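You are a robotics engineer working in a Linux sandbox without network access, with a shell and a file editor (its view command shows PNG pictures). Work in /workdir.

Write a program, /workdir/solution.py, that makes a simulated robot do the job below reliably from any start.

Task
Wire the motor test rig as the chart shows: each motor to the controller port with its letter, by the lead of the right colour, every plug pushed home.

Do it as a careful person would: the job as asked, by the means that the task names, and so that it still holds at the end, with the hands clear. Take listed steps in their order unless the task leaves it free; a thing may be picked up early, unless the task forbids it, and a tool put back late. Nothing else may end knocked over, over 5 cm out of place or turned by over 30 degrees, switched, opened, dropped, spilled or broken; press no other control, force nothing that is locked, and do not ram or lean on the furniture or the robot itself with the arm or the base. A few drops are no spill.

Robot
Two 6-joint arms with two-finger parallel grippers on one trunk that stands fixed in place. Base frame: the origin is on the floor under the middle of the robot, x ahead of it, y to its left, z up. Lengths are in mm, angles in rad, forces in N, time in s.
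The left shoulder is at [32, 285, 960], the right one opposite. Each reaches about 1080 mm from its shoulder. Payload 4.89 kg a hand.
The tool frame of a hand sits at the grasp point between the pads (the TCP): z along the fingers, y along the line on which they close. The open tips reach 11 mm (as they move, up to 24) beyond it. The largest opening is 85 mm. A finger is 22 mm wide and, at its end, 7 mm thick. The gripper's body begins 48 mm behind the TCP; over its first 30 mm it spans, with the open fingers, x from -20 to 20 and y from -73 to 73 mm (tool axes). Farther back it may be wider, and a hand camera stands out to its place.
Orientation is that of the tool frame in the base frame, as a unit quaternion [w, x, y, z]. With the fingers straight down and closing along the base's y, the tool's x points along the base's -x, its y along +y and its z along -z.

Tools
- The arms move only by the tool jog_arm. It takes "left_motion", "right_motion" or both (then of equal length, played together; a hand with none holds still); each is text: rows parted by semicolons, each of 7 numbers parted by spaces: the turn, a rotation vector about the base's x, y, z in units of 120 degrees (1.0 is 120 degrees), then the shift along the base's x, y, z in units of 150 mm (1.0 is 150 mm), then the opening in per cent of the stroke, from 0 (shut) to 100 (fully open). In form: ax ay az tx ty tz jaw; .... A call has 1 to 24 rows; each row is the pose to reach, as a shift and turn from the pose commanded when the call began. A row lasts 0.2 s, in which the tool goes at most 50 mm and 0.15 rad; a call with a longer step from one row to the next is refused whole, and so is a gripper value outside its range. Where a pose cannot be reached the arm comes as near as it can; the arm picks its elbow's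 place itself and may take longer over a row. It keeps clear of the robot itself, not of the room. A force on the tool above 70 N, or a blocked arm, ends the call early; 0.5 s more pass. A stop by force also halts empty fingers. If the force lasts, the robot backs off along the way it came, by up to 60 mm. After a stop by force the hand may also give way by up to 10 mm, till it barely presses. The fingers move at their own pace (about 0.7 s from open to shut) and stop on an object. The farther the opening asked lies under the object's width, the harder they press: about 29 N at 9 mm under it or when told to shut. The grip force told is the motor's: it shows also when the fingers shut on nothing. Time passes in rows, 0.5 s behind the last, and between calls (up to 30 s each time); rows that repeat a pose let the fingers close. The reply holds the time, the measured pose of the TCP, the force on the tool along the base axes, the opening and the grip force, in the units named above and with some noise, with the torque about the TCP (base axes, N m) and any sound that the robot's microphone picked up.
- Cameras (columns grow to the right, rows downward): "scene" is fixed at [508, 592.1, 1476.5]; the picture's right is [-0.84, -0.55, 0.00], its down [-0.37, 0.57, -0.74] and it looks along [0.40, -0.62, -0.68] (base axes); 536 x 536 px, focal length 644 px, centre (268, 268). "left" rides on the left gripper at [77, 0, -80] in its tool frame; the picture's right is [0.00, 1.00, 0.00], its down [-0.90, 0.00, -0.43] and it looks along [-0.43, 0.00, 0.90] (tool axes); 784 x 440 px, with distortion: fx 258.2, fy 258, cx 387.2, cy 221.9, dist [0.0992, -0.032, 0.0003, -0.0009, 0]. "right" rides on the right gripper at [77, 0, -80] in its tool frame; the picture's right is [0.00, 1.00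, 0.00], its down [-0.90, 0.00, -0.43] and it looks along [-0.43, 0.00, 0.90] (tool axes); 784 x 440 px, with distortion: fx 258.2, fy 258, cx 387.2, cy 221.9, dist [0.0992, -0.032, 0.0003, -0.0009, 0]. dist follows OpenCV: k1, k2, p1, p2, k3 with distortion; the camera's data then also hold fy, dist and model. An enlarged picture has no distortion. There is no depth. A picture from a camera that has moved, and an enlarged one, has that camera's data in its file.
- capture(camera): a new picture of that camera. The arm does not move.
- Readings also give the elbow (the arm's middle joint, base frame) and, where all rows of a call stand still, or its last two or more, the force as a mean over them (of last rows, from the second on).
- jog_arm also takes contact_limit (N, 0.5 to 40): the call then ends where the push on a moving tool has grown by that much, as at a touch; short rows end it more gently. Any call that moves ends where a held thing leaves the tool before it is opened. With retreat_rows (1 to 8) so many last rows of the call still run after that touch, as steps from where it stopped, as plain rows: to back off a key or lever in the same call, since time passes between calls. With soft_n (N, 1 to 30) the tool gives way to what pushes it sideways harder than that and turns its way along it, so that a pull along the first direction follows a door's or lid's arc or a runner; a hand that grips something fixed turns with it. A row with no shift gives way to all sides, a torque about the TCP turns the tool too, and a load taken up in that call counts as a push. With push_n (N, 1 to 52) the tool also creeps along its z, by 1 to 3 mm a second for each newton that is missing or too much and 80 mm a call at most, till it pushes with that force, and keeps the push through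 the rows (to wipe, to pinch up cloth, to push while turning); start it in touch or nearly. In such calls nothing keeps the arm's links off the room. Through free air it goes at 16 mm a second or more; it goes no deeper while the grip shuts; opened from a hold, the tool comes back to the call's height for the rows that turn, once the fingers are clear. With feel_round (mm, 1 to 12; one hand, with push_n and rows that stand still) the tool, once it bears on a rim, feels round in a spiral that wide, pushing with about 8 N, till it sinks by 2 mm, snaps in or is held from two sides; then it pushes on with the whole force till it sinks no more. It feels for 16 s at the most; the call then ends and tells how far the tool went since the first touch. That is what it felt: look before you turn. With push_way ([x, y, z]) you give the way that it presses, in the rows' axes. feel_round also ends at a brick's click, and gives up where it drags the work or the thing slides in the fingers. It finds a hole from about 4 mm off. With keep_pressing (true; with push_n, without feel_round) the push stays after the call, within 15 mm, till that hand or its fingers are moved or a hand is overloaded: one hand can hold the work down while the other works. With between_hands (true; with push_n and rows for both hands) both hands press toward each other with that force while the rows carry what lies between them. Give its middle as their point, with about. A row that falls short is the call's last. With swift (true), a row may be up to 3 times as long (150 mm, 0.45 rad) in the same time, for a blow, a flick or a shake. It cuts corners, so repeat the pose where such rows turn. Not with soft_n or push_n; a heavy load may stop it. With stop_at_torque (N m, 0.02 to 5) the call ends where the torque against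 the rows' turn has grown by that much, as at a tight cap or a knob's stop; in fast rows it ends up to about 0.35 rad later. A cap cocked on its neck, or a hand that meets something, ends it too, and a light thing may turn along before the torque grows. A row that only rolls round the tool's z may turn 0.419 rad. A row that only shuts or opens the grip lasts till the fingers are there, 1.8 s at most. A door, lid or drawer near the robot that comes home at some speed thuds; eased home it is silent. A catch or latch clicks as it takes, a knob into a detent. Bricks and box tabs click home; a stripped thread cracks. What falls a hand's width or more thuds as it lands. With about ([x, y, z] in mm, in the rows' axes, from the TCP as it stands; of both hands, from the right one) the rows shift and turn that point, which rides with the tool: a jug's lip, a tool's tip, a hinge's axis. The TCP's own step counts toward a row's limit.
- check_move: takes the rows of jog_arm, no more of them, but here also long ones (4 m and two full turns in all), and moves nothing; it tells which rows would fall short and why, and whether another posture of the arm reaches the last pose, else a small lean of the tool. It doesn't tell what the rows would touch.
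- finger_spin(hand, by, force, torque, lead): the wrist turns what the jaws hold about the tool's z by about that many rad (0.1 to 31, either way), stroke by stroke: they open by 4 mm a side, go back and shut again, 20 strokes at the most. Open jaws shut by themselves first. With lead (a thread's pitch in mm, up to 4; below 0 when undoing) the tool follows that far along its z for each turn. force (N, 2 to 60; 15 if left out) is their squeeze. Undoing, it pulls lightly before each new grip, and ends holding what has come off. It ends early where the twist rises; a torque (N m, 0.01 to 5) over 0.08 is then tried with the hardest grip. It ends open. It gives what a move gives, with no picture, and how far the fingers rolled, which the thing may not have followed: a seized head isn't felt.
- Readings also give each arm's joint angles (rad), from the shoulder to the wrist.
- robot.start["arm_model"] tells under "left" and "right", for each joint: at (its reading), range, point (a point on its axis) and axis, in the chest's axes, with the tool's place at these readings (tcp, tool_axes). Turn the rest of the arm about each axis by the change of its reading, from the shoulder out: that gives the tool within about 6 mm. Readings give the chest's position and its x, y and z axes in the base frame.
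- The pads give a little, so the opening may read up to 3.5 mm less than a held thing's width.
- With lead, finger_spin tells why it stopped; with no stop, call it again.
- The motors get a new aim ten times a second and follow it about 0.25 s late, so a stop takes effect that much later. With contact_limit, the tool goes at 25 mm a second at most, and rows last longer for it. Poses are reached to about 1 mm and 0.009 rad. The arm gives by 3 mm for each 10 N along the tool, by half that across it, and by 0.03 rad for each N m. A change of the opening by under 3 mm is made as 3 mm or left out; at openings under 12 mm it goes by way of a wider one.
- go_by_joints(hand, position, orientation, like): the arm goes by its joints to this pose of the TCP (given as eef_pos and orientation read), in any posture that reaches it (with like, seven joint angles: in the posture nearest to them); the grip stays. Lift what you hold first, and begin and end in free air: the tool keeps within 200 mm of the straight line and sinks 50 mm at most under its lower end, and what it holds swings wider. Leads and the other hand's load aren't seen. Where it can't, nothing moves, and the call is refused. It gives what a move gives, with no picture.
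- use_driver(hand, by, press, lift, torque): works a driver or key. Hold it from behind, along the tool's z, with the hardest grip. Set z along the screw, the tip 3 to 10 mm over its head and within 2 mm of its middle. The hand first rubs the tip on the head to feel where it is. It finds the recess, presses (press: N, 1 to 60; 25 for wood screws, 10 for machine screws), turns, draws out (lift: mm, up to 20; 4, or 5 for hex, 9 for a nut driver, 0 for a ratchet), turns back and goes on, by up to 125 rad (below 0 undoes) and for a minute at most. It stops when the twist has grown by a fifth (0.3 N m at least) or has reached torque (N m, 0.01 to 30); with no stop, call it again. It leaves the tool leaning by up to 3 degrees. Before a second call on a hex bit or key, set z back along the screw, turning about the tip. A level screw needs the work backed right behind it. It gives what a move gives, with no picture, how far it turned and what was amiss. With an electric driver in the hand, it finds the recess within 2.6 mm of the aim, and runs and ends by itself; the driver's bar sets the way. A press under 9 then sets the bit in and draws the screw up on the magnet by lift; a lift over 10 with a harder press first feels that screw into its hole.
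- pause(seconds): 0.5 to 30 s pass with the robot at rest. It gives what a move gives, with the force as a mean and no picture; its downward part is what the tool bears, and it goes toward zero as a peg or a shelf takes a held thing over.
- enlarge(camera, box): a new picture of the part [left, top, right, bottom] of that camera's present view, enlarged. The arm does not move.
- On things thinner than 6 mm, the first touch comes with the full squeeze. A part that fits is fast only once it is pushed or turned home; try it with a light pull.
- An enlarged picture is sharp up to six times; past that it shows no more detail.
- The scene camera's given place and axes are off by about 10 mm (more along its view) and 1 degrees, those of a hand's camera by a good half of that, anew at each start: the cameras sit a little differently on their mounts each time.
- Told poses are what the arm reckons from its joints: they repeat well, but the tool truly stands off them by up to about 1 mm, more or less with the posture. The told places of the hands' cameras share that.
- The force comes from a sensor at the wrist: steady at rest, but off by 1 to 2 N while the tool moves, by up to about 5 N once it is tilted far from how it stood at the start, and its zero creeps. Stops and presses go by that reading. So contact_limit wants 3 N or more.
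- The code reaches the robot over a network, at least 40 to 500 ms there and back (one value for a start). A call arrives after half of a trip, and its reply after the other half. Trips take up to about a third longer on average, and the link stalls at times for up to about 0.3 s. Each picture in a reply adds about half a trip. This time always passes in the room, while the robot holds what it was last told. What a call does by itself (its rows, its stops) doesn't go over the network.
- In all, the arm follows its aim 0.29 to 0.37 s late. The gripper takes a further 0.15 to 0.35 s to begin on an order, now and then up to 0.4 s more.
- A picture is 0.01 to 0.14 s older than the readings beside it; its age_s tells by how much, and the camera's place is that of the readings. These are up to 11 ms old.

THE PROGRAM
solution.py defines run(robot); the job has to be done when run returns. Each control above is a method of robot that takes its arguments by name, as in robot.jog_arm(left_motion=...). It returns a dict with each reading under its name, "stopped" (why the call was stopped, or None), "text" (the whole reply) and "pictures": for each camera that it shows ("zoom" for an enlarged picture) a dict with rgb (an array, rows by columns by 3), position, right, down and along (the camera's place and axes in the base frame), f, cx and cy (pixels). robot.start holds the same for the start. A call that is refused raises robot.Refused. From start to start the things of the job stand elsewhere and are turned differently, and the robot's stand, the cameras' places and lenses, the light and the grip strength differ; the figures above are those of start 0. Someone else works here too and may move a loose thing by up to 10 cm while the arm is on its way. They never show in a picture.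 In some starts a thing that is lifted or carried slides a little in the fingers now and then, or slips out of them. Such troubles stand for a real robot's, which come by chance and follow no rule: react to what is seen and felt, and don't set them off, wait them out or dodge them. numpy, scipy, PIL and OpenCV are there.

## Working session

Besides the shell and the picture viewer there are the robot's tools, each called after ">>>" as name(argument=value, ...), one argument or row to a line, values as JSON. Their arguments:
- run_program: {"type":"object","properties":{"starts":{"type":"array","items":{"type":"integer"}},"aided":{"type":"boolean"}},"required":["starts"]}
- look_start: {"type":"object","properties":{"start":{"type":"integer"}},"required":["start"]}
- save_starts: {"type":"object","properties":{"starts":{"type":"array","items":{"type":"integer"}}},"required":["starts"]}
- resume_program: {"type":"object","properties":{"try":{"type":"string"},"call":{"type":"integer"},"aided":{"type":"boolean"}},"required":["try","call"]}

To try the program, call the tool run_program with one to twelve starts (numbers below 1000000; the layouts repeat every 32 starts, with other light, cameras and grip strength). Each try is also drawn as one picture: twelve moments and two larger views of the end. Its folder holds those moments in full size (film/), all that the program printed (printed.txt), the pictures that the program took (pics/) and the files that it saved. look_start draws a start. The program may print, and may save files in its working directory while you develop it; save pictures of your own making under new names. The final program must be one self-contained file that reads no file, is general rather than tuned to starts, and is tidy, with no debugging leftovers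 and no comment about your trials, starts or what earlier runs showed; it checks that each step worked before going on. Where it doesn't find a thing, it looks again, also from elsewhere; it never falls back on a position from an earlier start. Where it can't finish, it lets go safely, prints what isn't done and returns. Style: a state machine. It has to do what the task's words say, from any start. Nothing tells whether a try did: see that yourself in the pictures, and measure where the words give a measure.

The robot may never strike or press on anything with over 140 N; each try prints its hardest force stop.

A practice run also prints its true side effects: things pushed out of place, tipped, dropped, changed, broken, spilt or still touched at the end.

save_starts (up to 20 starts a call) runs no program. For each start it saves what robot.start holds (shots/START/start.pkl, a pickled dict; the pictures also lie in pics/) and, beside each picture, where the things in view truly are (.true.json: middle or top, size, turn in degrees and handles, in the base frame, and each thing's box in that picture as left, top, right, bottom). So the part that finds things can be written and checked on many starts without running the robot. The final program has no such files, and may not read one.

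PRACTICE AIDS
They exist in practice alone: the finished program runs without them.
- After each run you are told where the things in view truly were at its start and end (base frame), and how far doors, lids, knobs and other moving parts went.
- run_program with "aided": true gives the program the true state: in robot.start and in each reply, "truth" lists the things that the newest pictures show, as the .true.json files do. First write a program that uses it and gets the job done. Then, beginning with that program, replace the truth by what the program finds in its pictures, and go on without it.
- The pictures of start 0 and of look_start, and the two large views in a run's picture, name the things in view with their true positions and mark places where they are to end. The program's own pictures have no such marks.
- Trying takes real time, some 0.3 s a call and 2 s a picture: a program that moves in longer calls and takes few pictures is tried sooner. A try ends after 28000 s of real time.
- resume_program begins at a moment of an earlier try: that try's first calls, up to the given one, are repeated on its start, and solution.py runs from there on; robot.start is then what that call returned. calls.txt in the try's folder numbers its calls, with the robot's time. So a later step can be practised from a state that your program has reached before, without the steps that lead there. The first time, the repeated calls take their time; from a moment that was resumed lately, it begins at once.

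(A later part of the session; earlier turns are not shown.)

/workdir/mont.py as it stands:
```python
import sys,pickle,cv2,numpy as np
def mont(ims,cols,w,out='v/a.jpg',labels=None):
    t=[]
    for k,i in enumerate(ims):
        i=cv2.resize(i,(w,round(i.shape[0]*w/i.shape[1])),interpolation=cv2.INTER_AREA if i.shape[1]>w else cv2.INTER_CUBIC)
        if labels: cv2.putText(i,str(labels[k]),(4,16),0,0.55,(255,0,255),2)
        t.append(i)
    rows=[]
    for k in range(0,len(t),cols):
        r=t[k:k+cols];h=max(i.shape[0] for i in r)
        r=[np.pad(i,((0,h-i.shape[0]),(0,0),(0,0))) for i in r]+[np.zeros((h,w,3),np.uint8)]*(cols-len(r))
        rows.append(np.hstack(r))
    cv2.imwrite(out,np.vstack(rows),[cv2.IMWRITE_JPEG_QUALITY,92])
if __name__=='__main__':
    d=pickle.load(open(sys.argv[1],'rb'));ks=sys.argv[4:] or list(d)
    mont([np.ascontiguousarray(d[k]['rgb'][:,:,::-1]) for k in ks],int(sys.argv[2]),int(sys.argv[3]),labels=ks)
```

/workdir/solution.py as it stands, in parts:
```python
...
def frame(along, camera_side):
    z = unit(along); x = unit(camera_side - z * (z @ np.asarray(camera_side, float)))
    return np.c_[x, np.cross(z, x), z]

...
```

View /workdir/v/a.jpg

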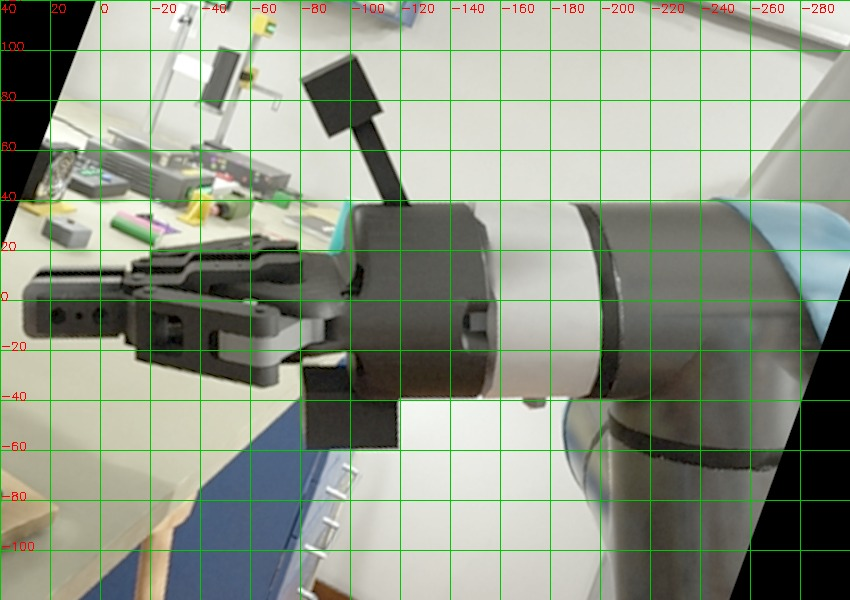

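```bash
cd /workdir; mkdir -p src; cat > src/a_core.py <<'E'
"""Wire the motor test rig as its chart shows.

The left hand reads the rig and the chart. Then, lead by lead: the right hand
lifts the lead off the bench, the left hand takes the plug that hangs from it,
the right hand takes the cord just above the other plug, the left hand pushes
its plug into the controller, takes the other one over and pushes it into the
motor. Lengths are in mm and angles in rad, in the robot's base frame.
"""
import itertools
import math

import cv2
import numpy as np
from scipy import ndimage
from scipy.optimize import least_squares, linear_sum_assignment
from scipy.spatial.transform import Rotation

X, Y, Z = np.eye(3)
DEG = math.pi / 180
HANDS = ("left", "right")


class Setback(Exception):
    """A step did not work; the state machine decides what comes next."""


# ---------------------------------------------------------------- geometry

def unit(v):
    v = np.asarray(v, float)
    return v / (np.linalg.norm(v) + 1e-12)


def norm(v):
    return float(np.linalg.norm(v))


def cross(a, b):
    return np.array([a[1] * b[2] - a[2] * b[1], a[2] * b[0] - a[0] * b[2], a[0] * b[1] - a[1] * b[0]])


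def heading(angle):
    return np.array([math.cos(angle), math.sin(angle), 0.0])


def azimuth(v):
    return math.atan2(v[1], v[0])


def wrap(angle, period=2 * math.pi):
    return (angle + period / 2) % period - period / 2


def turn(rotvec):
    return cv2.Rodrigues(np.asarray(rotvec, float).reshape(3, 1))[0]


def turn_between(a, b):
    """Rotation vector that carries the axes a onto the axes b."""
    return Rotation.from_matrix(b @ a.T).as_rotvec()


def axes(z, x):
    """Right-handed axes with this z, and their x as near to the given one as can be."""
    z = unit(z)
    x = unit(x - z * (z @ x))
    return np.column_stack([x, cross(z, x), z])


def leaning(toward, lean):
    """Tool axes: fingers down, swung toward an azimuth by lean, the camera trailing."""
    return turn(Z * toward) @ turn(-Y * lean) @ np.diag([-1.0, 1.0, -1.0])


class Pose:
    def __init__(self, p, R):
        self.p, self.R = np.asarray(p, float), np.asarray(R, float)

    def __matmul__(self, other):
        return Pose(self.p + self.R @ other.p, self.R @ other.R)

    def inverse(self):
        return Pose(-self.R.T @ self.p, self.R.T)

    def to_world(self, points):
        return np.asarray(points, float) @ self.R.T + self.p

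    def to_local(self, points):
        return (np.asarray(points, float) - self.p) @ self.R

    def shifted(self, v):
        return Pose(self.p + v, self.R)

    def backed(self, distance):
        return self.shifted(-distance * self.R[:, 2])

    def turned(self, rotvec, about):
        Q = turn(rotvec)
        return Pose(about + Q @ (self.p - about), Q @ self.R)

    def toward(self, other, share):
        return Pose(self.p + share * (other.p - self.p), turn(share * turn_between(self.R, other.R)) @ self.R)


# ---------------------------------------------------------------- the arms

SHOULDER = np.array([60.0, -420.0, 960.0])  # of the right arm; the left one is its mirror image
UPPER_ARM, FOREARM, ARM_OFFSET, WRIST, TOOL = 425.0, 392.0, 134.0, 100.0, 242.0
JOINT_LOW = np.array([-2.9, -1.6, 0.25, -1.05, 0.25, -2.98])
JOINT_HIGH = np.array([2.9, 1.9, 2.75, 4.65, 2.5, 2.98])
MIRROR = {"left": np.diag([1.0, -1.0, 1.0]), "right": np.eye(3)}
STROKE = 85.0
TIP = 23.7  # how far nearly shut fingers reach beyond the TCP
CAMERA = Pose([77.0, 0.0, -80.0], axes([-0.43, 0, 0.90], Y))


def joints_for(hand, pose):
    """Joint angles for a tool pose in the arm's usual posture, or None if out of range."""
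    M = MIRROR[hand]
    R = M @ pose.R @ M
    w = M @ pose.p - TOOL * R[:, 2] - SHOULDER
    if math.hypot(w[0], w[1]) <= ARM_OFFSET:
        return None
    pan = azimuth(w) - math.asin(ARM_OFFSET / math.hypot(w[0], w[1]))
    ahead, aside = heading(pan), heading(pan + math.pi / 2)
    u = unit(cross(R[:, 2], aside))
    x, z = (w - WRIST * u) @ ahead, (w - WRIST * u)[2]
    bend = (x * x + z * z - UPPER_ARM ** 2 - FOREARM ** 2) / (2 * UPPER_ARM * FOREARM)
    if abs(bend) > 1:
        return None
    elbow = math.acos(bend)
    lift = math.atan2(x, z) - math.atan2(FOREARM * math.sin(elbow), UPPER_ARM + FOREARM * bend)
    pitch = wrap(lift + elbow - math.atan2(-u[2], u @ ahead) - 1.8) + 1.8
    q = np.array([pan, lift, elbow, pitch, math.acos(np.clip(R[:, 2] @ aside, -1, 1)),
                  math.atan2(u @ R[:, 1], -u @ R[:, 0])])
    return q if np.all(q > JOINT_LOW) and np.all(q < JOINT_HIGH) else None


def arm_at(hand, q):
    """The tool pose, and the elbow and the three wrist joints, at these joint angles."""
    ahead, aside = heading(q[0]), heading(q[0] + math.pi / 2)
    elbow = SHOULDER + 7 * aside + UPPER_ARM * (math.sin(q[1]) * ahead + math.cos(q[1]) * Z)
    first = elbow + FOREARM * (math.sin(q[1] + q[2]) * ahead + math.cos(q[1] + q[2]) * Z)
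    second = first + (ARM_OFFSET - 7) * aside
    u = math.cos(q[1] + q[2] - q[3]) * ahead - math.sin(q[1] + q[2] - q[3]) * Z
    along = math.cos(q[4]) * aside + math.sin(q[4]) * cross(aside, u)
    third = second + WRIST * u
    M = MIRROR[hand]
    R = axes(along, -u) @ turn(Z * q[5])
    return Pose(M @ (third + TOOL * along), M @ R @ M), np.array([elbow, first, second, third]) @ M


def hand_balls(gap):
    """Balls (x, y, z, radius; tool frame) that cover the gripper and its camera."""
    y, tip = gap / 2, TIP - 12.7 * (gap / STROKE) ** 2.5
    finger = [(x, y + 3.5, tip - d, 5) for x in (-6, 6) for d in (5, 13, 21)]
    finger += [(0, y + 10, tip - 30, 13), (0, y + 15, tip - 48, 17), (0, 0.75 * y + 24, -45, 21), (0, 42, -66, 25)]
    body = [(0, 0, -68, 27), (-40, 0, -96, 26), (82, 0, -92, 21), (55, 0, -108, 10)]
    body += [(0, 0, z, 42) for z in (-118, -160, -200)]
    return np.array(finger + [(x, -s, z, r) for x, s, z, r in finger] + body, float)


def arm_balls(hand, pose, gap):
    """Balls (x, y, z, radius; base frame) that cover hand, wrist and forearm, or None if out of reach."""
    q = joints_for(hand, pose)
    if q is None:
        return None
    elbow, first, second, third = arm_at(hand, q)[1]
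    links = [first + s * (elbow - first) for s in (0, 0.2, 0.4, 0.6)]
    links += [(first + second) / 2, second, (second + third) / 2, third, third + 0.2 * (third - pose.p)]
    balls = hand_balls(gap)
    balls[:, :3] = pose.to_world(balls[:, :3])
    return np.vstack([balls, np.column_stack([links, np.full(len(links), 55.0)])])


def room_between(a, b):
    return float((np.linalg.norm(a[:, None, :3] - b[:, :3], axis=2) - a[:, 3:] - b[:, 3]).min())


def room_to_box(balls, frame, half):
    return float((np.linalg.norm(np.maximum(np.abs(frame.to_local(balls[:, :3])) - half, 0), axis=1)
                  - balls[:, 3]).min())


def route(hand, start, goal, q_start):
    """The way between two tool poses as a function of 0..1: straight if the joints allow it."""
    q_goal = joints_for(hand, goal)
    if q_goal is None:
        raise Setback(f"a pose is out of the {hand} arm's reach")
    steps = [q_start] + [joints_for(hand, start.toward(goal, s)) for s in np.linspace(0, 1, 17)[1:]]
    short = norm(goal.p - start.p) < 40 and norm(turn_between(start.R, goal.R)) < 0.2
    if short or all(q is not None for q in steps) and np.abs(np.diff(steps, axis=0)).max() < 0.5:
        return lambda s: start.toward(goal, s)

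    def by_joints(s):
        pose = arm_at(hand, q_start + s * (q_goal - q_start))[0]
        straight = Pose(start.p + s * (goal.p - start.p), pose.R)
        return straight if on_line else pose

    swept = [Pose(start.p + s * (goal.p - start.p), arm_at(hand, q_start + s * (q_goal - q_start))[0].R)
             for s in np.linspace(0, 1, 25)[1:]]
    steps = [q_start] + [joints_for(hand, pose) for pose in swept]
    on_line = all(q is not None for q in steps) and np.abs(np.diff(steps, axis=0)).max() < 0.5
    return by_joints


# ---------------------------------------------------------------- pictures

class View:
    """An undistorted picture, with the pose of the camera that took it."""

    def __init__(self, picture, mount):
        self.rgb = np.asarray(picture["rgb"], np.float32)
        self.told = Pose(picture["position"], axes(picture["along"], np.asarray(picture["right"])))
        self.f = float(picture["f"])
        self.centre = np.array([picture["cx"], picture["cy"]]) - 0.5
        self.pose = self.told @ mount

    def project(self, points):
        v = self.pose.to_local(points)
        return v[..., :2] / np.maximum(v[..., 2:], 1.0) * self.f + self.centre

    def rays(self, pixels):
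        flat = (np.asarray(pixels, float) - self.centre) / self.f
        return np.concatenate([flat, np.ones(flat.shape[:-1] + (1,))], -1) @ self.pose.R.T

    def on_level(self, pixels, z):
        rays = self.rays(pixels)
        return self.pose.p + rays * (z - self.pose.p[2]) / np.minimum(rays[..., 2:], -1e-3)

    def shows(self, points, margin=0):
        uv = self.project(points)
        return np.all((uv >= margin) & (uv <= np.array(self.rgb.shape[1::-1]) - 1 - margin), -1)

    def scale(self, point):
        """Pixels per mm at a point."""
        return self.f / max(self.pose.to_local(point)[2], 1.0)

    def sample(self, points, image=None):
        return sample(self.rgb if image is None else image, self.project(points))


def sample(image, pixels):
    """Bilinear look-up at any array of pixel positions."""
    flat = np.asarray(pixels, np.float32).reshape(-1, 2)
    padded = np.pad(flat, ((0, -len(flat) % 512), (0, 0))).reshape(-1, 512, 2)
    out = cv2.remap(image, padded, None, cv2.INTER_LINEAR, borderMode=cv2.BORDER_REPLICATE)
    return out.reshape((-1,) + image.shape[2:])[:len(flat)].reshape(np.shape(pixels)[:-1] + image.shape[2:])


def sheet(centre, right, down, width, height, step):
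    """A grid of points on a flat rectangle, as rows by columns."""
    u, v = np.meshgrid(np.arange(-width / 2, width / 2, step), np.arange(-height / 2, height / 2, step))
    return centre + u[..., None] * right + v[..., None] * down


def blur(image, sigma):
    return cv2.GaussianBlur(image, (0, 0), sigma)


def disc(radius):
    size = 2 * max(1, int(round(radius))) + 1
    return cv2.getStructuringElement(cv2.MORPH_ELLIPSE, (size, size))


# ---------------------------------------------------------------- the robot

class Hands:
    """Moves the arms to absolute poses and takes pictures with the hand cameras."""

    def __init__(self, robot):
        self.robot = robot
        self.reply = robot.start
        self.lens = {h: robot.start["pictures"][h] for h in HANDS}
        self.mount = {h: Pose(np.zeros(3), np.eye(3)) for h in HANDS}
        self.aim = {h: self.measured(h) for h in HANDS}
        self.opening = {h: min(STROKE, self.gap(h)) for h in HANDS}

    def measured(self, hand):
        w, x, y, z = self.reply[hand + "_orientation"]
        return Pose(self.reply[hand + "_eef_pos"], Rotation.from_quat([x, y, z, w]).as_matrix())

    def gap(self, hand):
        return self.reply[hand + "_finger_gap"]

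    def force(self, hand):
        return np.array(self.reply[hand + "_ft_force"])

    def joints(self, hand):
        return np.array(self.reply[hand + "_joint angles"])[[0, 1, 3, 4, 5, 6]]

    def play(self, paths, **options):
        """One jog_arm call through lists of poses. Returns why it stopped early, or None."""
        for hand, path in paths.items():
            aim = self.aim[hand]
            rows = [[*turn_between(aim.R, pose.R) / (120 * DEG), *(pose.p - aim.p) / 150,
                     100 * self.opening[hand] / STROKE] for pose in path]
            options[hand + "_motion"] = "; ".join(" ".join(f"{v:.5f}" for v in row) for row in rows)
        try:
            self.reply = self.robot.jog_arm(**options)
        except self.robot.Refused as refusal:
            raise Setback(f"a move was refused: {refusal}")
        for hand, path in paths.items():
            now = self.measured(hand)
            arrived = norm(now.p - path[-1].p) < 4 and norm(turn_between(now.R, path[-1].R)) < 0.04
            self.aim[hand] = path[-1] if arrived and not self.reply["stopped"] and "push_n" not in options else now
        return self.reply["stopped"]

    def go(self, left=None, right=None, speed=220.0, rest=0):
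        """Glide one or both hands to their goals; a way that is blocked is a setback."""
        goals = {h: g for h, g in zip(HANDS, (left, right)) if g is not None}
        ways = {h: route(h, self.aim[h], g, self.joints(h)) for h, g in goals.items()}
        shares = np.linspace(0, 1, 25)
        cost = np.zeros(24)
        for way in ways.values():
            poses = [way(s) for s in shares]
            cost = np.maximum(cost, [max(norm(b.p - a.p) / (0.2 * speed), norm(turn_between(a.R, b.R)) / 0.13)
                                     for a, b in zip(poses, poses[1:])])
        total = np.r_[0, np.cumsum(cost + 1e-6)]
        ramp = [0.5] * (total[-1] > 1.5)
        pace = np.cumsum(ramp + [1.0] * max(1, math.ceil(total[-1] - len(ramp))) + ramp)
        rows = list(np.interp(pace / pace[-1] * total[-1], total, shares)) + [1.0] * rest
        for part in np.array_split(rows, math.ceil(len(rows) / 24)):
            stopped = self.play({h: [way(s) for s in part] for h, way in ways.items()})
            if stopped:
                raise Setback(f"a move ended early: {stopped}")
        for hand, goal in goals.items():
            if norm(self.measured(hand).p - goal.p) > 6:
                raise Setback(f"the {hand} arm did not get where it should")

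    def move(self, hand, goal, **options):
        self.go(**{hand: goal}, **options)

    def feel(self, hand, goal, limit=4.0):
        """Creep straight toward a goal. Returns whether something was touched on the way."""
        start = self.aim[hand]
        rows = min(24, max(1, math.ceil(norm(goal.p - start.p) / 5)))
        return bool(self.play({hand: [start.toward(goal, (i + 1) / rows) for i in range(rows)]},
                              contact_limit=limit))

    def settle(self, hand, goal):
        """Go to a pose close by and take out what the arm is off by."""
        self.move(hand, goal, speed=60.0, rest=2)
        now = self.measured(hand)
        if norm(now.p - goal.p) > 0.35:
            self.move(hand, self.aim[hand].shifted(goal.p - now.p), rest=2)

    def jaws(self, hand, opening):
        self.opening[hand] = opening
        self.play({hand: [self.aim[hand]] * 3})
        return self.gap(hand)

    def wait(self, seconds=0.5):
        self.reply = self.robot.pause(seconds=seconds)

    def camera(self, hand):
        return self.measured(hand) @ CAMERA @ self.mount[hand]

    def look(self, hand, target, width):
        """An enlarged picture round a point, about width mm wide there."""
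        lens = self.lens[hand]
        rows, columns = lens["rgb"].shape[:2]
        v = self.camera(hand).to_local(target)
        flat = v[:2] / max(v[2], 1.0)
        r2 = min(flat @ flat, 2.0)
        middle = flat * (1 + lens["dist"][0] * r2 + lens["dist"][1] * r2 * r2) * lens["f"] + [lens["cx"], lens["cy"]]
        half = np.clip(width / 2 * lens["f"] / max(v[2], 1.0), columns / 12, columns / 2) * np.array([1, rows / columns])
        middle = np.clip(middle, half, np.array([columns, rows]) - half)
        box = [int(round(c)) for c in (*(middle - half), *(middle + half))]
        return View(self.robot.enlarge(camera=hand, box=box)["pictures"]["zoom"], self.mount[hand])


def viewpoint(target, toward, lean, distance, above=0.0):
    """A tool pose whose camera sees the target at this distance, that much above its picture's middle."""
    R = leaning(toward, lean)
    sight = R @ CAMERA.R @ turn(X * above) @ Z
    return Pose(target - distance * sight - R @ CAMERA.p, R)
E
cat > src/b_rig.py <<'E'


# ---------------------------------------------------------------- the rig

BENCH_HEIGHT = 750.0  # first guess; the rig's sockets give the measured one
PORT_PITCH, MOTOR_PITCH, ROW_GAP = 36.0, 57.0, 60.0
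PORT_HEIGHT, MOTOR_HEIGHT = 44.0, 68.0
# Socket mouths, ports first, from left to right. Rig frame: on the bench under the middle port, x to the motors.
SOCKETS = np.array([(0, PORT_PITCH * k, PORT_HEIGHT) for k in (2, 1, 0, -1, -2)]
                   + [(ROW_GAP, MOTOR_PITCH * k, MOTOR_HEIGHT) for k in (2, 1, 0, -1, -2)])


def find_slots(view):
    """Pixel middles of the dark, convex holes in bright patches."""
    grey = blur(view.rgb.min(2), 0.7)
    reach = int(view.f / 25) | 1
    bright = (grey > 0.58 * cv2.dilate(grey, np.ones((reach, reach), np.uint8))) & (grey > 40)
    contours, tree = cv2.findContours(bright.astype(np.uint8), cv2.RETR_CCOMP, cv2.CHAIN_APPROX_NONE)
    middles = []
    for contour, links in zip(contours, tree[0] if contours else ()):
        m = cv2.moments(contour)
        size = m["m00"] / view.f ** 2
        if links[3] >= 0 and 1e-4 < size < 8e-3 and m["m00"] > 0.88 * cv2.contourArea(cv2.convexHull(contour)):
            middles.append((m["m10"] / m["m00"], m["m01"] / m["m00"]))
    return np.array(middles).reshape(-1, 2)


def match_slots(view, slots, rig, tolerance):
    """The sockets that have a slot within tolerance (mm) of where they should show, and those slots."""
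    if not len(slots):
        return np.zeros(0, int), slots
    sockets = rig.to_world(SOCKETS)
    apart = np.linalg.norm(view.project(sockets)[:, None] - slots, axis=2) / view.scale(sockets.mean(0))
    seen = np.flatnonzero(apart.min(1) < tolerance)
    return seen, slots[apart.argmin(1)[seen]]


def rig_frame(x):
    return Pose(x[:3], turn(Z * x[3]))


def spot_rig(view):
    """The rig's frame from one picture, or None."""
    slots = find_slots(view)
    best, most = None, 6
    for bench in BENCH_HEIGHT + np.array([0, -25, 25, -50, 50]):
        points = view.on_level(slots, bench + PORT_HEIGHT)
        for a, b in itertools.permutations(points, 2):
            for steps in (2, 3, 4):
                if abs(norm(a - b) / steps - PORT_PITCH) > 2.5:
                    continue
                for first in range(5 - steps):
                    middle = a + (b - a) * (2 - first) / steps
                    x = np.r_[middle[:2], bench, azimuth(a - b) - math.pi / 2]
                    count = len(match_slots(view, slots, rig_frame(x), 7)[0])
                    if count > most:
                        best, most = x, count
    if best is None:
        return None
    seen, pixels = match_slots(view, slots, rig_frame(best), 7)
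    return rig_frame(least_squares(lambda x: (view.project(rig_frame(x).to_world(SOCKETS[seen])) - pixels).ravel(),
                                   best, loss="soft_l1").x)


def calibrate(views, rig):
    """Fit the rig's frame and how the cameras sit on their mounts to pictures (hand, view) of the slots."""
    matches = []
    for hand, view in views:
        slots = find_slots(view)
        sockets = rig.to_world(SOCKETS)
        expected = view.project(sockets)
        reach = 16 * view.scale(sockets.mean(0))
        shifts = [s - e for s in slots for e in expected if norm(s - e) < reach] or [np.zeros(2)]
        shift = max(shifts, key=lambda d: len(match_slots(view, slots - d, rig, 3)[0]))
        seen, pixels = match_slots(view, slots - shift, rig, 3)
        if len(seen) >= 5:
            matches.append((hand, view, seen, pixels + shift))
    if sum(m[0] == "left" for m in matches) < 3 or sum(m[0] == "right" for m in matches) < 1:
        raise Setback("too few pictures show the rig's sockets")

    def mounts(x):
        return {h: Pose(m[:3], turn(m[3:] / 300)) for h, m in zip(HANDS, x[4:].reshape(2, 6))}

    def misfit(x):
        sockets, mount, out = rig_frame(x).to_world(SOCKETS), mounts(x), []
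        for hand, view, seen, pixels in matches:
            view.pose = view.told @ mount[hand]
            out.append((view.project(sockets[seen]) - pixels).ravel() * (1.0 if hand == "left" else 0.3))
        return np.concatenate(out + [0.15 * x[4:]])

    fit = least_squares(misfit, np.r_[rig.p, azimuth(rig.R[:, 0]), np.zeros(12)], loss="soft_l1", x_scale="jac")
    if np.median(np.abs(misfit(fit.x))) > 1.2:
        raise Setback("the pictures of the rig do not agree")
    return rig_frame(fit.x), mounts(fit.x)
E
cat > src/dev.py <<'E'


# ---- development hooks
import pickle, time, os
_T0 = time.time()
_N = [0]
TAG = ['']
np.set_printoptions(precision=2, suppress=True, linewidth=200)
_look = Hands.look
def _save(name, obj):
    pickle.dump(obj, open(name, 'wb'))
def _dlook(self, hand, target, width):
    v = _look(self, hand, target, width)
    _N[0] += 1
    v.n = _N[0]
    import sys
    tag = sys._getframe(1).f_code.co_name
    rec = dict(n=v.n, tag=tag, note=TAG[0], hand=hand, jpg=cv2.imencode('.png', v.rgb.astype(np.uint8)[:, :, ::-1])[1], f=v.f, centre=v.centre, told=(v.told.p, v.told.R), pose=(v.pose.p, v.pose.R),
               tools={h: (self.measured(h).p, self.measured(h).R, self.gap(h)) for h in HANDS}, target=np.array(target), clock=self.reply['clock'])
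    _save('v%03d.pkl' % v.n, rec)
    return v
Hands.look = _dlook
_play = Hands.play
def _dplay(self, paths, **o):
    import sys
    r = _play(self, paths, **o)
    with open('moves.txt', 'a') as f:
        fr = sys._getframe(1); names = []
        while fr and len(names) < 4: names.append(fr.f_code.co_name); fr = fr.f_back
        for h in paths:
            print('%.1f' % self.reply['clock'], 'rt%.0f' % (time.time() - _T0), '<'.join(names), h, len(paths[h]), paths[h][-1].p.round(1), self.measured(h).p, 'F', self.force(h), 'gap', self.gap(h), o or '', r or '',
              [l for l in self.reply['text'].split('\n') if not l.startswith(('left', 'right', 'chest', 'clock'))] or '', file=f)
    return r
Hands.play = _dplay
E
cat > src/probe1.py <<'E'

def run(robot):
    hands = Hands(robot)
    guess = np.array([800., 250, 800])
    hands.move('left', Pose([640, 250, 1010], leaning(0, 20 * DEG)), rest=2)
    v = hands.look('left', guess, 600)
    rig = spot_rig(v)
    print('spot', rig.p, azimuth(rig.R[:, 0]) / DEG)
    mid = rig.to_world([30, 0, 56]); yaw = azimuth(rig.R[:, 0])
    views = [('left', v)]
    hands.move('left', Pose(rig.to_world([-150, 0, 270]), leaning(yaw, 72 * DEG)), rest=2)
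    hands.look('left', rig.to_world([250, 0, 230]), 700)
    for az, lean, d in [(0, 20, 230), (55, 5, 210), (-55, 5, 210), (-90, 20, 230)]:
        hands.move('left', viewpoint(mid, yaw + az * DEG, lean * DEG, d), rest=2)
        views.append(('left', hands.look('left', mid, 320)))
    hands.move('left', Pose([600, 450, 1030], leaning(0, 20 * DEG)))
    for az, lean, d in [(50, 22, 350), (20, 25, 380)]:
        for dd in range(0, 300, 20):
            g = viewpoint(mid, az * DEG, lean * DEG, d + dd, 0)
            if joints_for('right', g) is not None: break
        print(dd)
        hands.move('right', g, rest=2)
        views.append(('right', hands.look('right', mid, 340)))
    rig, hands.mount = calibrate(views, rig)
    print('rig', rig.p, azimuth(rig.R[:, 0]) / DEG, [(m.p, turn_between(np.eye(3), m.R) / DEG) for m in hands.mount.values()])
    _save('rig.pkl', dict(rig=(rig.p, rig.R), mount={h: (m.p, m.R) for h, m in hands.mount.items()}))
    for dy in (-250, -440):
        t = rig.p + [70, dy, 0]
        hands.move('right', viewpoint(t, 0.3, 8 * DEG, 400, 8 * DEG), rest=2)
        hands.look('right', t, 720)
    print('real', time.time() - _T0)
E
cat src/a_core.py src/b_rig.py src/dev.py src/probe1.py > solution.py; python3 - <<'E'
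exec(open('solution.py').read())
for h in HANDS:
    g=Pose([700,100,900],leaning(.5,.6)@turn([.1,.2,.3]));q=joints_for(h,g);p=arm_at(h,q)[0];print(q,p.p,turn_between(p.R,g.R))
print(CAMERA.R.T)
E
```

```text
[0.36 0.56 1.63 2.5  1.81 0.5 ] [700. 100. 900.] [-0. -0.  0.]
[0.54 0.75 1.32 2.45 1.66 0.35] [700. 100. 900.] [ 0. -0. -0.]
[[ 0.    1.    0.  ]
 [-0.9   0.   -0.43]
 [-0.43  0.    0.9 ]]
```

>>> run_program(
  starts=[2,7,13],
)

```text
start 2: the program crashed; ended at 0 s after 0 calls; force stops 0; side effects: none; picture: runs/007_start2/film.png
truly, at the start (base frame, mm): red lead middle [747.0, 29.0, 752.0]; red plug middle [832.0, 65.0, 755.0], turned 14.0 degrees; red plug middle [840.0, 32.0, 755.0], turned 27.0 degrees; green lead middle [609.0, -76.0, 752.0]; green plug middle [691.0, -30.0, 755.0], turned 8.0 degrees; green plug middle [702.0, -62.0, 755.0], turned -16.0 degrees; blue lead middle [782.0, -42.0, 752.0]; blue plug middle [874.0, -27.0, 755.0], turned -5.0 degrees; blue plug middle [873.0, -61.0, 755.0], turned -26.0 degrees; yellow lead middle [841.0, -80.0, 752.0]; yellow plug middle [937.0, -77.0, 755.0], turned -26.0 degrees; yellow plug middle [920.0, -107.0, 755.0], turned -84.0 degrees; white lead middle [712.0, -229.0, 752.0]; white plug middle [804.0, -212.0, 755.0], turned -7.0 degrees; white plug middle [804.0, -246.0, 755.0], turned 6.0 degrees; motor test rig middle [706.0, 215.0, 783.0], turned -91.0 degrees
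truly, at the end (base frame, mm): red lead middle [747.0, 29.0, 752.0]; red plug middle [832.0, 65.0, 755.0], turned 14.0 degrees; red plug middle [840.0, 32.0, 755.0], turned 27.0 degrees; green lead middle [609.0, -76.0, 752.0]; green plug middle [691.0, -30.0, 755.0], turned 8.0 degrees; green plug middle [702.0, -62.0, 755.0], turned -16.0 degrees; blue lead middle [782.0, -42.0, 752.0]; blue plug middle [874.0, -27.0, 755.0], turned -5.0 degrees; blue plug middle [873.0, -61.0, 755.0], turned -26.0 degrees; yellow lead middle [841.0, -80.0, 752.0]; yellow plug middle [937.0, -77.0, 755.0], turned -26.0 degrees; yellow plug middle [920.0, -107.0, 755.0], turned -84.0 degrees; white lead middle [712.0, -229.0, 752.0]; white plug middle [804.0, -212.0, 755.0], turned -7.0 degrees; white plug middle [804.0, -246.0, 755.0], turned 6.0 degrees; motor test rig middle [706.0, 215.0, 783.0], turned -91.0 degrees
Traceback (most recent call last):
  File "solution.py", line 510, in run
    hands.move('left', Pose([640, 250, 1010], leaning(0, 20 * DEG)), rest=2)
    ~~~~~~~~~~^^^^^^^^^^^^^^^^^^^^^^^^^^^^^^^^^^^^^^^^^^^^^^^^^^^^^^^^^^^^^^
  File "solution.py", line 332, in move
    self.go(**{hand: goal}, **options)
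    ~~~~~~~^^^^^^^^^^^^^^^^^^^^^^^^^^^
  File "solution.py", line 320, in go
    ramp = [0.5] * (total[-1] > 1.5)
           ~~~~~~^~~~~~~~~~~~~~~~~~~
TypeError: can't multiply sequence by non-int of type 'numpy.bool'

start 7: the program crashed; ended at 0 s after 0 calls; force stops 0; side effects: none; picture: runs/007_start7/film.png
truly, at the start (base frame, mm): red lead middle [824.0, 157.0, 753.0]; red plug middle [911.0, 124.0, 755.0], turned 113.0 degrees; red plug middle [893.0, 95.0, 755.0], turned 17.0 degrees; green lead middle [864.0, -24.0, 753.0]; green plug middle [917.0, 60.0, 755.0], turned 49.0 degrees; green plug middle [960.0, -4.0, 755.0], turned -154.0 degrees; blue lead middle [941.0, -43.0, 754.0]; blue plug middle [1035.0, -62.0, 755.0], turned -104.0 degrees; blue plug middle [1014.0, -98.0, 755.0], turned -115.0 degrees; yellow lead middle [789.0, -114.0, 752.0]; yellow plug middle [879.0, -119.0, 755.0], turned -23.0 degrees; yellow plug middle [879.0, -135.0, 755.0], turned -15.0 degrees; white lead middle [822.0, -165.0, 752.0]; white plug middle [915.0, -172.0, 755.0], turned -26.0 degrees; white plug middle [906.0, -205.0, 755.0], turned -8.0 degrees; motor test rig middle [896.0, 327.0, 784.0], turned -94.0 degrees
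truly, at the end (base frame, mm): red lead middle [824.0, 157.0, 753.0]; red plug middle [911.0, 124.0, 755.0], turned 113.0 degrees; red plug middle [893.0, 95.0, 755.0], turned 17.0 degrees; green lead middle [864.0, -24.0, 753.0]; green plug middle [917.0, 60.0, 755.0], turned 49.0 degrees; green plug middle [960.0, -4.0, 755.0], turned -154.0 degrees; blue lead middle [941.0, -43.0, 754.0]; blue plug middle [1035.0, -62.0, 755.0], turned -104.0 degrees; blue plug middle [1014.0, -98.0, 755.0], turned -115.0 degrees; yellow lead middle [789.0, -114.0, 752.0]; yellow plug middle [879.0, -119.0, 755.0], turned -23.0 degrees; yellow plug middle [879.0, -135.0, 755.0], turned -15.0 degrees; white lead middle [822.0, -165.0, 752.0]; white plug middle [915.0, -172.0, 755.0], turned -26.0 degrees; white plug middle [906.0, -205.0, 755.0], turned -8.0 degrees; motor test rig middle [896.0, 327.0, 784.0], turned -94.0 degrees
Traceback (most recent call last):
  File "solution.py", line 510, in run
    hands.move('left', Pose([640, 250, 1010], leaning(0, 20 * DEG)), rest=2)
    ~~~~~~~~~~^^^^^^^^^^^^^^^^^^^^^^^^^^^^^^^^^^^^^^^^^^^^^^^^^^^^^^^^^^^^^^
  File "solution.py", line 332, in move
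    self.go(**{hand: goal}, **options)
    ~~~~~~~^^^^^^^^^^^^^^^^^^^^^^^^^^^
  File "solution.py", line 320, in go
    ramp = [0.5] * (total[-1] > 1.5)
           ~~~~~~^~~~~~~~~~~~~~~~~~~
TypeError: can't multiply sequence by non-int of type 'numpy.bool'

start 13: the program crashed; ended at 0 s after 0 calls; force stops 0; side effects: none; picture: runs/007_start13/film.png
truly, at the start (base frame, mm): red lead middle [933.0, 142.0, 752.0]; red plug middle [1026.0, 148.0, 755.0], turned -6.0 degrees; red plug middle [1022.0, 114.0, 755.0], turned 8.0 degrees; green lead middle [932.0, 48.0, 752.0]; green plug middle [1021.0, 78.0, 755.0], turned 1.0 degrees; green plug middle [1026.0, 44.0, 755.0], turned 14.0 degrees; blue lead middle [798.0, -48.0, 752.0]; blue plug middle [890.0, -35.0, 755.0], turned -6.0 degrees; blue plug middle [889.0, -69.0, 755.0], turned 4.0 degrees; yellow lead middle [943.0, -106.0, 753.0]; yellow plug middle [1024.0, -61.0, 755.0], turned -162.0 degrees; yellow plug middle [1034.0, -93.0, 755.0], turned 167.0 degrees; white lead middle [848.0, -126.0, 752.0]; white plug middle [942.0, -122.0, 755.0], turned -11.0 degrees; white plug middle [937.0, -155.0, 755.0], turned 1.0 degrees; motor test rig middle [878.0, 337.0, 783.0], turned -86.0 degrees
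truly, at the end (base frame, mm): red lead middle [933.0, 142.0, 752.0]; red plug middle [1026.0, 148.0, 755.0], turned -6.0 degrees; red plug middle [1022.0, 114.0, 755.0], turned 8.0 degrees; green lead middle [932.0, 48.0, 752.0]; green plug middle [1021.0, 78.0, 755.0], turned 1.0 degrees; green plug middle [1026.0, 44.0, 755.0], turned 14.0 degrees; blue lead middle [798.0, -48.0, 752.0]; blue plug middle [890.0, -35.0, 755.0], turned -6.0 degrees; blue plug middle [889.0, -69.0, 755.0], turned 4.0 degrees; yellow lead middle [943.0, -106.0, 753.0]; yellow plug middle [1024.0, -61.0, 755.0], turned -162.0 degrees; yellow plug middle [1034.0, -93.0, 755.0], turned 167.0 degrees; white lead middle [848.0, -126.0, 752.0]; white plug middle [942.0, -122.0, 755.0], turned -11.0 degrees; white plug middle [937.0, -155.0, 755.0], turned 1.0 degrees; motor test rig middle [878.0, 337.0, 783.0], turned -86.0 degrees
Traceback (most recent call last):
  File "solution.py", line 510, in run
    hands.move('left', Pose([640, 250, 1010], leaning(0, 20 * DEG)), rest=2)
    ~~~~~~~~~~^^^^^^^^^^^^^^^^^^^^^^^^^^^^^^^^^^^^^^^^^^^^^^^^^^^^^^^^^^^^^^
  File "solution.py", line 332, in move
    self.go(**{hand: goal}, **options)
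    ~~~~~~~^^^^^^^^^^^^^^^^^^^^^^^^^^^
  File "solution.py", line 320, in go
    ramp = [0.5] * (total[-1] > 1.5)
           ~~~~~~^~~~~~~~~~~~~~~~~~~
TypeError: can't multiply sequence by non-int of type 'numpy.bool'
```

```bash
cd /workdir; sed -i 's/ramp = \[0.5\] \* (total\[-1\] > 1.5)/ramp = [0.5] if total[-1] > 1.5 else []/' src/a_core.py
cat > mock.py <<'E'
"""Kinematic stand-in for dry runs: catches typos and unreachable poses."""
import pickle,sys,os,numpy as np,cv2
def make(ns,start,rigpose):
    Pose,turn,joints_for,CAMERA,Rot=ns['Pose'],ns['turn'],ns['joints_for'],ns['CAMERA'],ns['Rotation']
    class R:
        class Refused(Exception): pass
        def __init__(s):
            s.start=pickle.load(open(f'/workdir/shots/{start}/start.pkl','rb'));s.r=dict(s.start)
            s.p={h:Pose(s.r[h+'_eef_pos'],Rot.from_quat(np.roll(s.r[h+'_orientation'],-1)).as_matrix()) for h in ('left','right')}
        def jog_arm(s,**k):
            s.r=dict(s.r)
            for h in ('left','right'):
                if h+'_motion' in k:
                    rows=np.array([[float(x) for x in r.split()] for r in k[h+'_motion'].split(';')]);assert len(rows)<=24
                    a=s.p[h];prev=a
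                    for r in rows:
                        n=Pose(a.p+r[3:6]*150,turn(r[:3]*np.radians(120))@a.R)
                        assert np.linalg.norm(n.p-prev.p)<50 and np.linalg.norm(ns['turn_between'](n.R,prev.R))<.15,(h,n.p-prev.p,ns['turn_between'](n.R,prev.R));prev=n
                    s.p[h]=n;s.r[h+'_eef_pos']=list(n.p);s.r[h+'_orientation']=list(np.roll(Rot.from_matrix(n.R).as_quat(),1))
                    q=joints_for(h,n);s.r[h+'_joint angles']=list(np.insert(q,2,0));s.r[h+'_finger_gap']=rows[-1][6]*.85
            s.r['clock']+=.2*len(rows)+.7
            return s.r
        def pause(s,seconds): return s.r
        def enlarge(s,camera,box):
            c=s.p[camera]@CAMERA;z=784/(box[2]-box[0])
            pic=dict(rgb=np.zeros((443,784,3),np.uint8),position=c.p,right=c.R[:,0],down=c.R[:,1],along=c.R[:,2],f=258.2*z,cx=(387.2-box[0])*z,cy=(221.9-box[1])*z)
            v=ns['View'](pic,Pose(np.zeros(3),np.eye(3)))
            for p in ns['SOCKETS']:
                for (a,b),col in (((9.5,8.4),200),((6.8,3.4),20)):
                    cv2.fillConvexPoly(pic['rgb'],(v.project(rigpose.to_world(p+np.array([[a,b,0],[a,-b,0],[-a,-b,0],[-a,b,0]])))*16).astype(np.int32),(col,)*3,cv2.LINE_AA,4)
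            return {'pictures':{'zoom':pic}}
    return R()
if __name__=='__main__':
    ns={};exec(open('/workdir/solution.py').read(),ns);os.makedirs('/tmp/m',exist_ok=True);os.chdir('/tmp/m')
    for st,x,y,a in ((2,676,215,-1),(7,866,329,-4),(13,848,335,4)):
        ns['run'](make(ns,st,ns['rig_frame']([x,y,750,np.radians(a)])))
E
cat src/a_core.py src/b_rig.py src/dev.py src/probe1.py > solution.py; python3 mock.py
```

```text
spot [675.72 215.01 750.05] -1.0073385070112244
0
0
rig [675.94 214.95 750.01] -0.948853530074221 [(array([-0.15, -0.02,  0.05]), array([-0.02,  0.03, -0.03])), (array([-0.12, -0.01, -0.05]), array([-0.01,  0.02, -0.05]))]
real 0.3638322353363037
spot [865.85 329.   750.01] -4.0404066479083856
0
0
rig [865.94 328.98 749.93] -4.004925276628643 [(array([-0.06,  0.03,  0.08]), array([0.  , 0.01, 0.01])), (array([ 0.09, -0.09,  0.06]), array([-0.01, -0.02, -0.  ]))]Traceback (most recent call last):
  File "/workdir/mock.py", line 36, in <module>
    ns['run'](make(ns,st,ns['rig_frame']([x,y,750,np.radians(a)])))
    ~~~~~~~~~^^^^^^^^^^^^^^^^^^^^^^^^^^^^^^^^^^^^^^^^^^^^^^^^^^^^^^
  File "<string>", line 534, in run
  File "<string>", line 332, in move
  File "<string>", line 312, in go
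  File "<string>", line 189, in route
Setback: a pose is out of the right arm's reach
```

```bash
cd /workdir; python3 - <<'E'
s=open('src/probe1.py').read()
s=s.replace("""        hands.move('right', viewpoint(t, 0.3, 8 * DEG, 400, 8 * DEG), rest=2)
""","""        g = next(g for g in (viewpoint(t, 0.3, l * DEG, 400, 8 * DEG) for l in range(0, 60, 4)) if joints_for('right', g) is not None)
        hands.move('right', g, rest=2)
""")
open('src/probe1.py','w').write(s)
E
cat src/a_core.py src/b_rig.py src/dev.py src/probe1.py > solution.py; python3 mock.py | grep -c real
```

```text
3
```

>>> run_program(
  starts=[2,7,13,20],
)

```text
start 2: the program ran to its end; ended at 34 s after 21 calls; force stops 0; side effects: none; picture: runs/008_start2/film.png
truly, at the start (base frame, mm): red lead middle [747.0, 29.0, 752.0]; red plug middle [832.0, 65.0, 755.0], turned 14.0 degrees; red plug middle [840.0, 32.0, 755.0], turned 27.0 degrees; green lead middle [609.0, -76.0, 752.0]; green plug middle [691.0, -30.0, 755.0], turned 8.0 degrees; green plug middle [702.0, -62.0, 755.0], turned -16.0 degrees; blue lead middle [782.0, -42.0, 752.0]; blue plug middle [874.0, -27.0, 755.0], turned -5.0 degrees; blue plug middle [873.0, -61.0, 755.0], turned -26.0 degrees; yellow lead middle [841.0, -80.0, 752.0]; yellow plug middle [937.0, -77.0, 755.0], turned -26.0 degrees; yellow plug middle [920.0, -107.0, 755.0], turned -84.0 degrees; white lead middle [712.0, -229.0, 752.0]; white plug middle [804.0, -212.0, 755.0], turned -7.0 degrees; white plug middle [804.0, -246.0, 755.0], turned 6.0 degrees; motor test rig middle [706.0, 215.0, 783.0], turned -91.0 degrees
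truly, at the end (base frame, mm): red lead middle [747.0, 29.0, 752.0]; red plug middle [832.0, 65.0, 755.0], turned 14.0 degrees; red plug middle [840.0, 32.0, 755.0], turned 27.0 degrees; green lead middle [609.0, -76.0, 752.0]; green plug middle [691.0, -30.0, 755.0], turned 8.0 degrees; green plug middle [702.0, -62.0, 755.0], turned -16.0 degrees; blue lead middle [782.0, -42.0, 752.0]; blue plug middle [874.0, -27.0, 755.0], turned -5.0 degrees; blue plug middle [873.0, -61.0, 755.0], turned -26.0 degrees; yellow lead middle [841.0, -80.0, 752.0]; yellow plug middle [937.0, -77.0, 755.0], turned -26.0 degrees; yellow plug middle [920.0, -107.0, 755.0], turned -84.0 degrees; white lead middle [712.0, -229.0, 752.0]; white plug middle [804.0, -212.0, 755.0], turned -7.0 degrees; white plug middle [804.0, -246.0, 755.0], turned 6.0 degrees; motor test rig middle [706.0, 215.0, 783.0], turned -91.0 degrees
spot [658.22 211.01 759.38] -0.9709190221509277
0
0
rig [668.53 215.62 748.26] -1.074306587003184 [(array([ 7.38, -0.62, 16.17]), array([ 0.07, -0.53, -0.14])), (array([-1.84,  1.94, -1.37]), array([-0.13,  0.2 , -0.96]))]
real 35.271071672439575

start 7: the program crashed; ended at 31 s after 17 calls; force stops 0; side effects: none; picture: runs/008_start7/film.png
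truly, at the start (base frame, mm): red lead middle [824.0, 157.0, 753.0]; red plug middle [911.0, 124.0, 755.0], turned 113.0 degrees; red plug middle [893.0, 95.0, 755.0], turned 17.0 degrees; green lead middle [864.0, -24.0, 753.0]; green plug middle [917.0, 60.0, 755.0], turned 49.0 degrees; green plug middle [960.0, -4.0, 755.0], turned -154.0 degrees; blue lead middle [941.0, -43.0, 754.0]; blue plug middle [1035.0, -62.0, 755.0], turned -104.0 degrees; blue plug middle [1014.0, -98.0, 755.0], turned -115.0 degrees; yellow lead middle [789.0, -114.0, 752.0]; yellow plug middle [879.0, -119.0, 755.0], turned -23.0 degrees; yellow plug middle [879.0, -135.0, 755.0], turned -15.0 degrees; white lead middle [822.0, -165.0, 752.0]; white plug middle [915.0, -172.0, 755.0], turned -26.0 degrees; white plug middle [906.0, -205.0, 755.0], turned -8.0 degrees; motor test rig middle [896.0, 327.0, 784.0], turned -94.0 degrees
truly, at the end (base frame, mm): red lead middle [824.0, 157.0, 753.0]; red plug middle [911.0, 124.0, 755.0], turned 113.0 degrees; red plug middle [893.0, 95.0, 755.0], turned 17.0 degrees; green lead middle [864.0, -24.0, 753.0]; green plug middle [917.0, 60.0, 755.0], turned 49.0 degrees; green plug middle [960.0, -4.0, 755.0], turned -154.0 degrees; blue lead middle [941.0, -43.0, 754.0]; blue plug middle [1035.0, -62.0, 755.0], turned -104.0 degrees; blue plug middle [1014.0, -98.0, 755.0], turned -115.0 degrees; yellow lead middle [789.0, -114.0, 752.0]; yellow plug middle [879.0, -119.0, 755.0], turned -23.0 degrees; yellow plug middle [879.0, -135.0, 755.0], turned -15.0 degrees; white lead middle [822.0, -165.0, 752.0]; white plug middle [915.0, -172.0, 755.0], turned -26.0 degrees; white plug middle [906.0, -205.0, 755.0], turned -8.0 degrees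; motor test rig middle [896.0, 327.0, 784.0], turned -94.0 degrees
spot [862.72 333.56 748.84] -3.7578408164810866
0
0
Traceback (most recent call last):
  File "solution.py", line 529, in run
    rig, hands.mount = calibrate(views, rig)
                       ~~~~~~~~~^^^^^^^^^^^^
  File "solution.py", line 456, in calibrate
    raise Setback("too few pictures show the rig's sockets")
<run_path>.Setback: too few pictures show the rig's sockets

start 13: the program ran to its end; ended at 44 s after 21 calls; force stops 0; side effects: none; picture: runs/008_start13/film.png
truly, at the start (base frame, mm): red lead middle [933.0, 142.0, 752.0]; red plug middle [1026.0, 148.0, 755.0], turned -6.0 degrees; red plug middle [1022.0, 114.0, 755.0], turned 8.0 degrees; green lead middle [932.0, 48.0, 752.0]; green plug middle [1021.0, 78.0, 755.0], turned 1.0 degrees; green plug middle [1026.0, 44.0, 755.0], turned 14.0 degrees; blue lead middle [798.0, -48.0, 752.0]; blue plug middle [890.0, -35.0, 755.0], turned -6.0 degrees; blue plug middle [889.0, -69.0, 755.0], turned 4.0 degrees; yellow lead middle [943.0, -106.0, 753.0]; yellow plug middle [1024.0, -61.0, 755.0], turned -162.0 degrees; yellow plug middle [1034.0, -93.0, 755.0], turned 167.0 degrees; white lead middle [848.0, -126.0, 752.0]; white plug middle [942.0, -122.0, 755.0], turned -11.0 degrees; white plug middle [937.0, -155.0, 755.0], turned 1.0 degrees; motor test rig middle [878.0, 337.0, 783.0], turned -86.0 degrees
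truly, at the end (base frame, mm): red lead middle [933.0, 142.0, 752.0]; red plug middle [1026.0, 148.0, 755.0], turned -6.0 degrees; red plug middle [1022.0, 114.0, 755.0], turned 8.0 degrees; green lead middle [932.0, 48.0, 752.0]; green plug middle [1021.0, 78.0, 755.0], turned 1.0 degrees; green plug middle [1026.0, 44.0, 755.0], turned 14.0 degrees; blue lead middle [798.0, -48.0, 752.0]; blue plug middle [890.0, -35.0, 755.0], turned -6.0 degrees; blue plug middle [889.0, -69.0, 755.0], turned 4.0 degrees; yellow lead middle [943.0, -106.0, 753.0]; yellow plug middle [1024.0, -61.0, 755.0], turned -162.0 degrees; yellow plug middle [1034.0, -93.0, 755.0], turned 167.0 degrees; white lead middle [848.0, -126.0, 752.0]; white plug middle [942.0, -122.0, 755.0], turned -11.0 degrees; white plug middle [937.0, -155.0, 755.0], turned 1.0 degrees; motor test rig middle [878.0, 337.0, 783.0], turned -86.0 degrees
spot [849.56 334.51 741.26] 4.122146022995045
0
0
rig [841.1  335.83 747.92] 4.169345579632278 [(array([  2.47,  -4.07, -10.08]), array([-0.36, -0.13,  0.09])), (array([ 3.36, -0.76, -8.26]), array([-0.1 ,  0.32, -0.02]))]
real 43.168384075164795

start 20: the program ran to its end; ended at 36 s after 21 calls; force stops 0; side effects: none; picture: runs/008_start20/film.png
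truly, at the start (base frame, mm): red lead middle [784.0, 70.0, 752.0]; red plug middle [872.0, 39.0, 755.0], turned -32.0 degrees; red plug middle [855.0, 10.0, 755.0], turned -15.0 degrees; green lead middle [888.0, -19.0, 754.0]; green plug middle [941.0, 60.0, 755.0], turned 116.0 degrees; green plug middle [977.0, 19.0, 755.0], turned 128.0 degrees; blue lead middle [889.0, -60.0, 754.0]; blue plug middle [981.0, -59.0, 755.0], turned 172.0 degrees; blue plug middle [979.0, -76.0, 755.0], turned 25.0 degrees; yellow lead middle [987.0, -132.0, 752.0]; yellow plug middle [1073.0, -168.0, 755.0], turned -41.0 degrees; yellow plug middle [1055.0, -196.0, 755.0], turned -14.0 degrees; white lead middle [913.0, -238.0, 752.0]; white plug middle [1003.0, -210.0, 755.0], turned 0.0 degrees; white plug middle [1006.0, -244.0, 755.0], turned 13.0 degrees; motor test rig middle [870.0, 262.0, 783.0], turned -80.0 degrees
truly, at the end (base frame, mm): red lead middle [784.0, 70.0, 752.0]; red plug middle [872.0, 39.0, 755.0], turned -32.0 degrees; red plug middle [855.0, 10.0, 755.0], turned -15.0 degrees; green lead middle [888.0, -19.0, 754.0]; green plug middle [941.0, 60.0, 755.0], turned 116.0 degrees; green plug middle [977.0, 19.0, 755.0], turned 128.0 degrees; blue lead middle [889.0, -60.0, 754.0]; blue plug middle [981.0, -59.0, 755.0], turned 172.0 degrees; blue plug middle [979.0, -76.0, 755.0], turned 25.0 degrees; yellow lead middle [987.0, -132.0, 752.0]; yellow plug middle [1073.0, -168.0, 755.0], turned -41.0 degrees; yellow plug middle [1055.0, -196.0, 755.0], turned -14.0 degrees; white lead middle [913.0, -238.0, 752.0]; white plug middle [1003.0, -210.0, 755.0], turned 0.0 degrees; white plug middle [1006.0, -244.0, 755.0], turned 13.0 degrees; motor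 test rig middle [870.0, 262.0, 783.0], turned -80.0 degrees
spot [840.45 255.02 733.93] 8.968808539804572
0
0
rig [834.04 255.41 748.38] 9.709782404400869 [(array([  2.19,   5.81, -14.02]), array([-0.03, -0.23, -0.61])), (array([ -3.11,   2.84, -14.44]), array([-0.47, -0.24, -0.11]))]
real 36.582255125045776
```

```bash
cd /workdir; cat > lib.py <<'E'
import glob,pickle,os,time
for _f in sorted(glob.glob('/workdir/src/[a-h]_*.py')):
    if os.path.basename(_f)[1]=='_': exec(compile(open(_f).read(),_f,'exec'))
from mont import mont
np.set_printoptions(precision=2,suppress=True,linewidth=200)
def load(run,n):
    r=pickle.load(open(glob.glob(f'/workdir/runs/{run}')[0]+f'/v{n:03d}.pkl','rb'))
    v=View.__new__(View);v.rgb=cv2.imdecode(r['jpg'],1)[:,:,::-1].astype(np.float32);v.f=r['f'];v.centre=r['centre']
    v.told=Pose(*r['told']);v.pose=Pose(*r['pose']);v.r=r;v.n=n;v.hand=r['hand'];v.tag=r['tag']
    v.tools={h:Pose(*t[:2]) for h,t in r['tools'].items()};v.gaps={h:t[2] for h,t in r['tools'].items()}
    return v
def loadall(run): return [load(run,int(f[-7:-4])) for f in sorted(glob.glob(f'/workdir/runs/{run}/v???.pkl'))]
def bgr(v): return np.ascontiguousarray(np.clip(v.rgb if hasattr(v,'rgb') else v,0,255).astype(np.uint8)[:,:,::-1])
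def dots(im,uv,col=(255,0,255),r=2):
    for u in np.reshape(uv,(-1,2)): cv2.circle(im,(int(u[0]*8),int(u[1]*8)),int(r*8),col,-1,cv2.LINE_AA,3)
    return im
E
python3 - <<'E'
from lib import *
V=loadall('008_start7')
W=loadall('008_start20')
ims=[dots(bgr(v),find_slots(v)) for v in V]+[bgr(v) for v in W[8:]]+[bgr(W[1]),bgr(load('008_start2',9))]
mont(ims,3,620)
E
```

```text
(no output)
```

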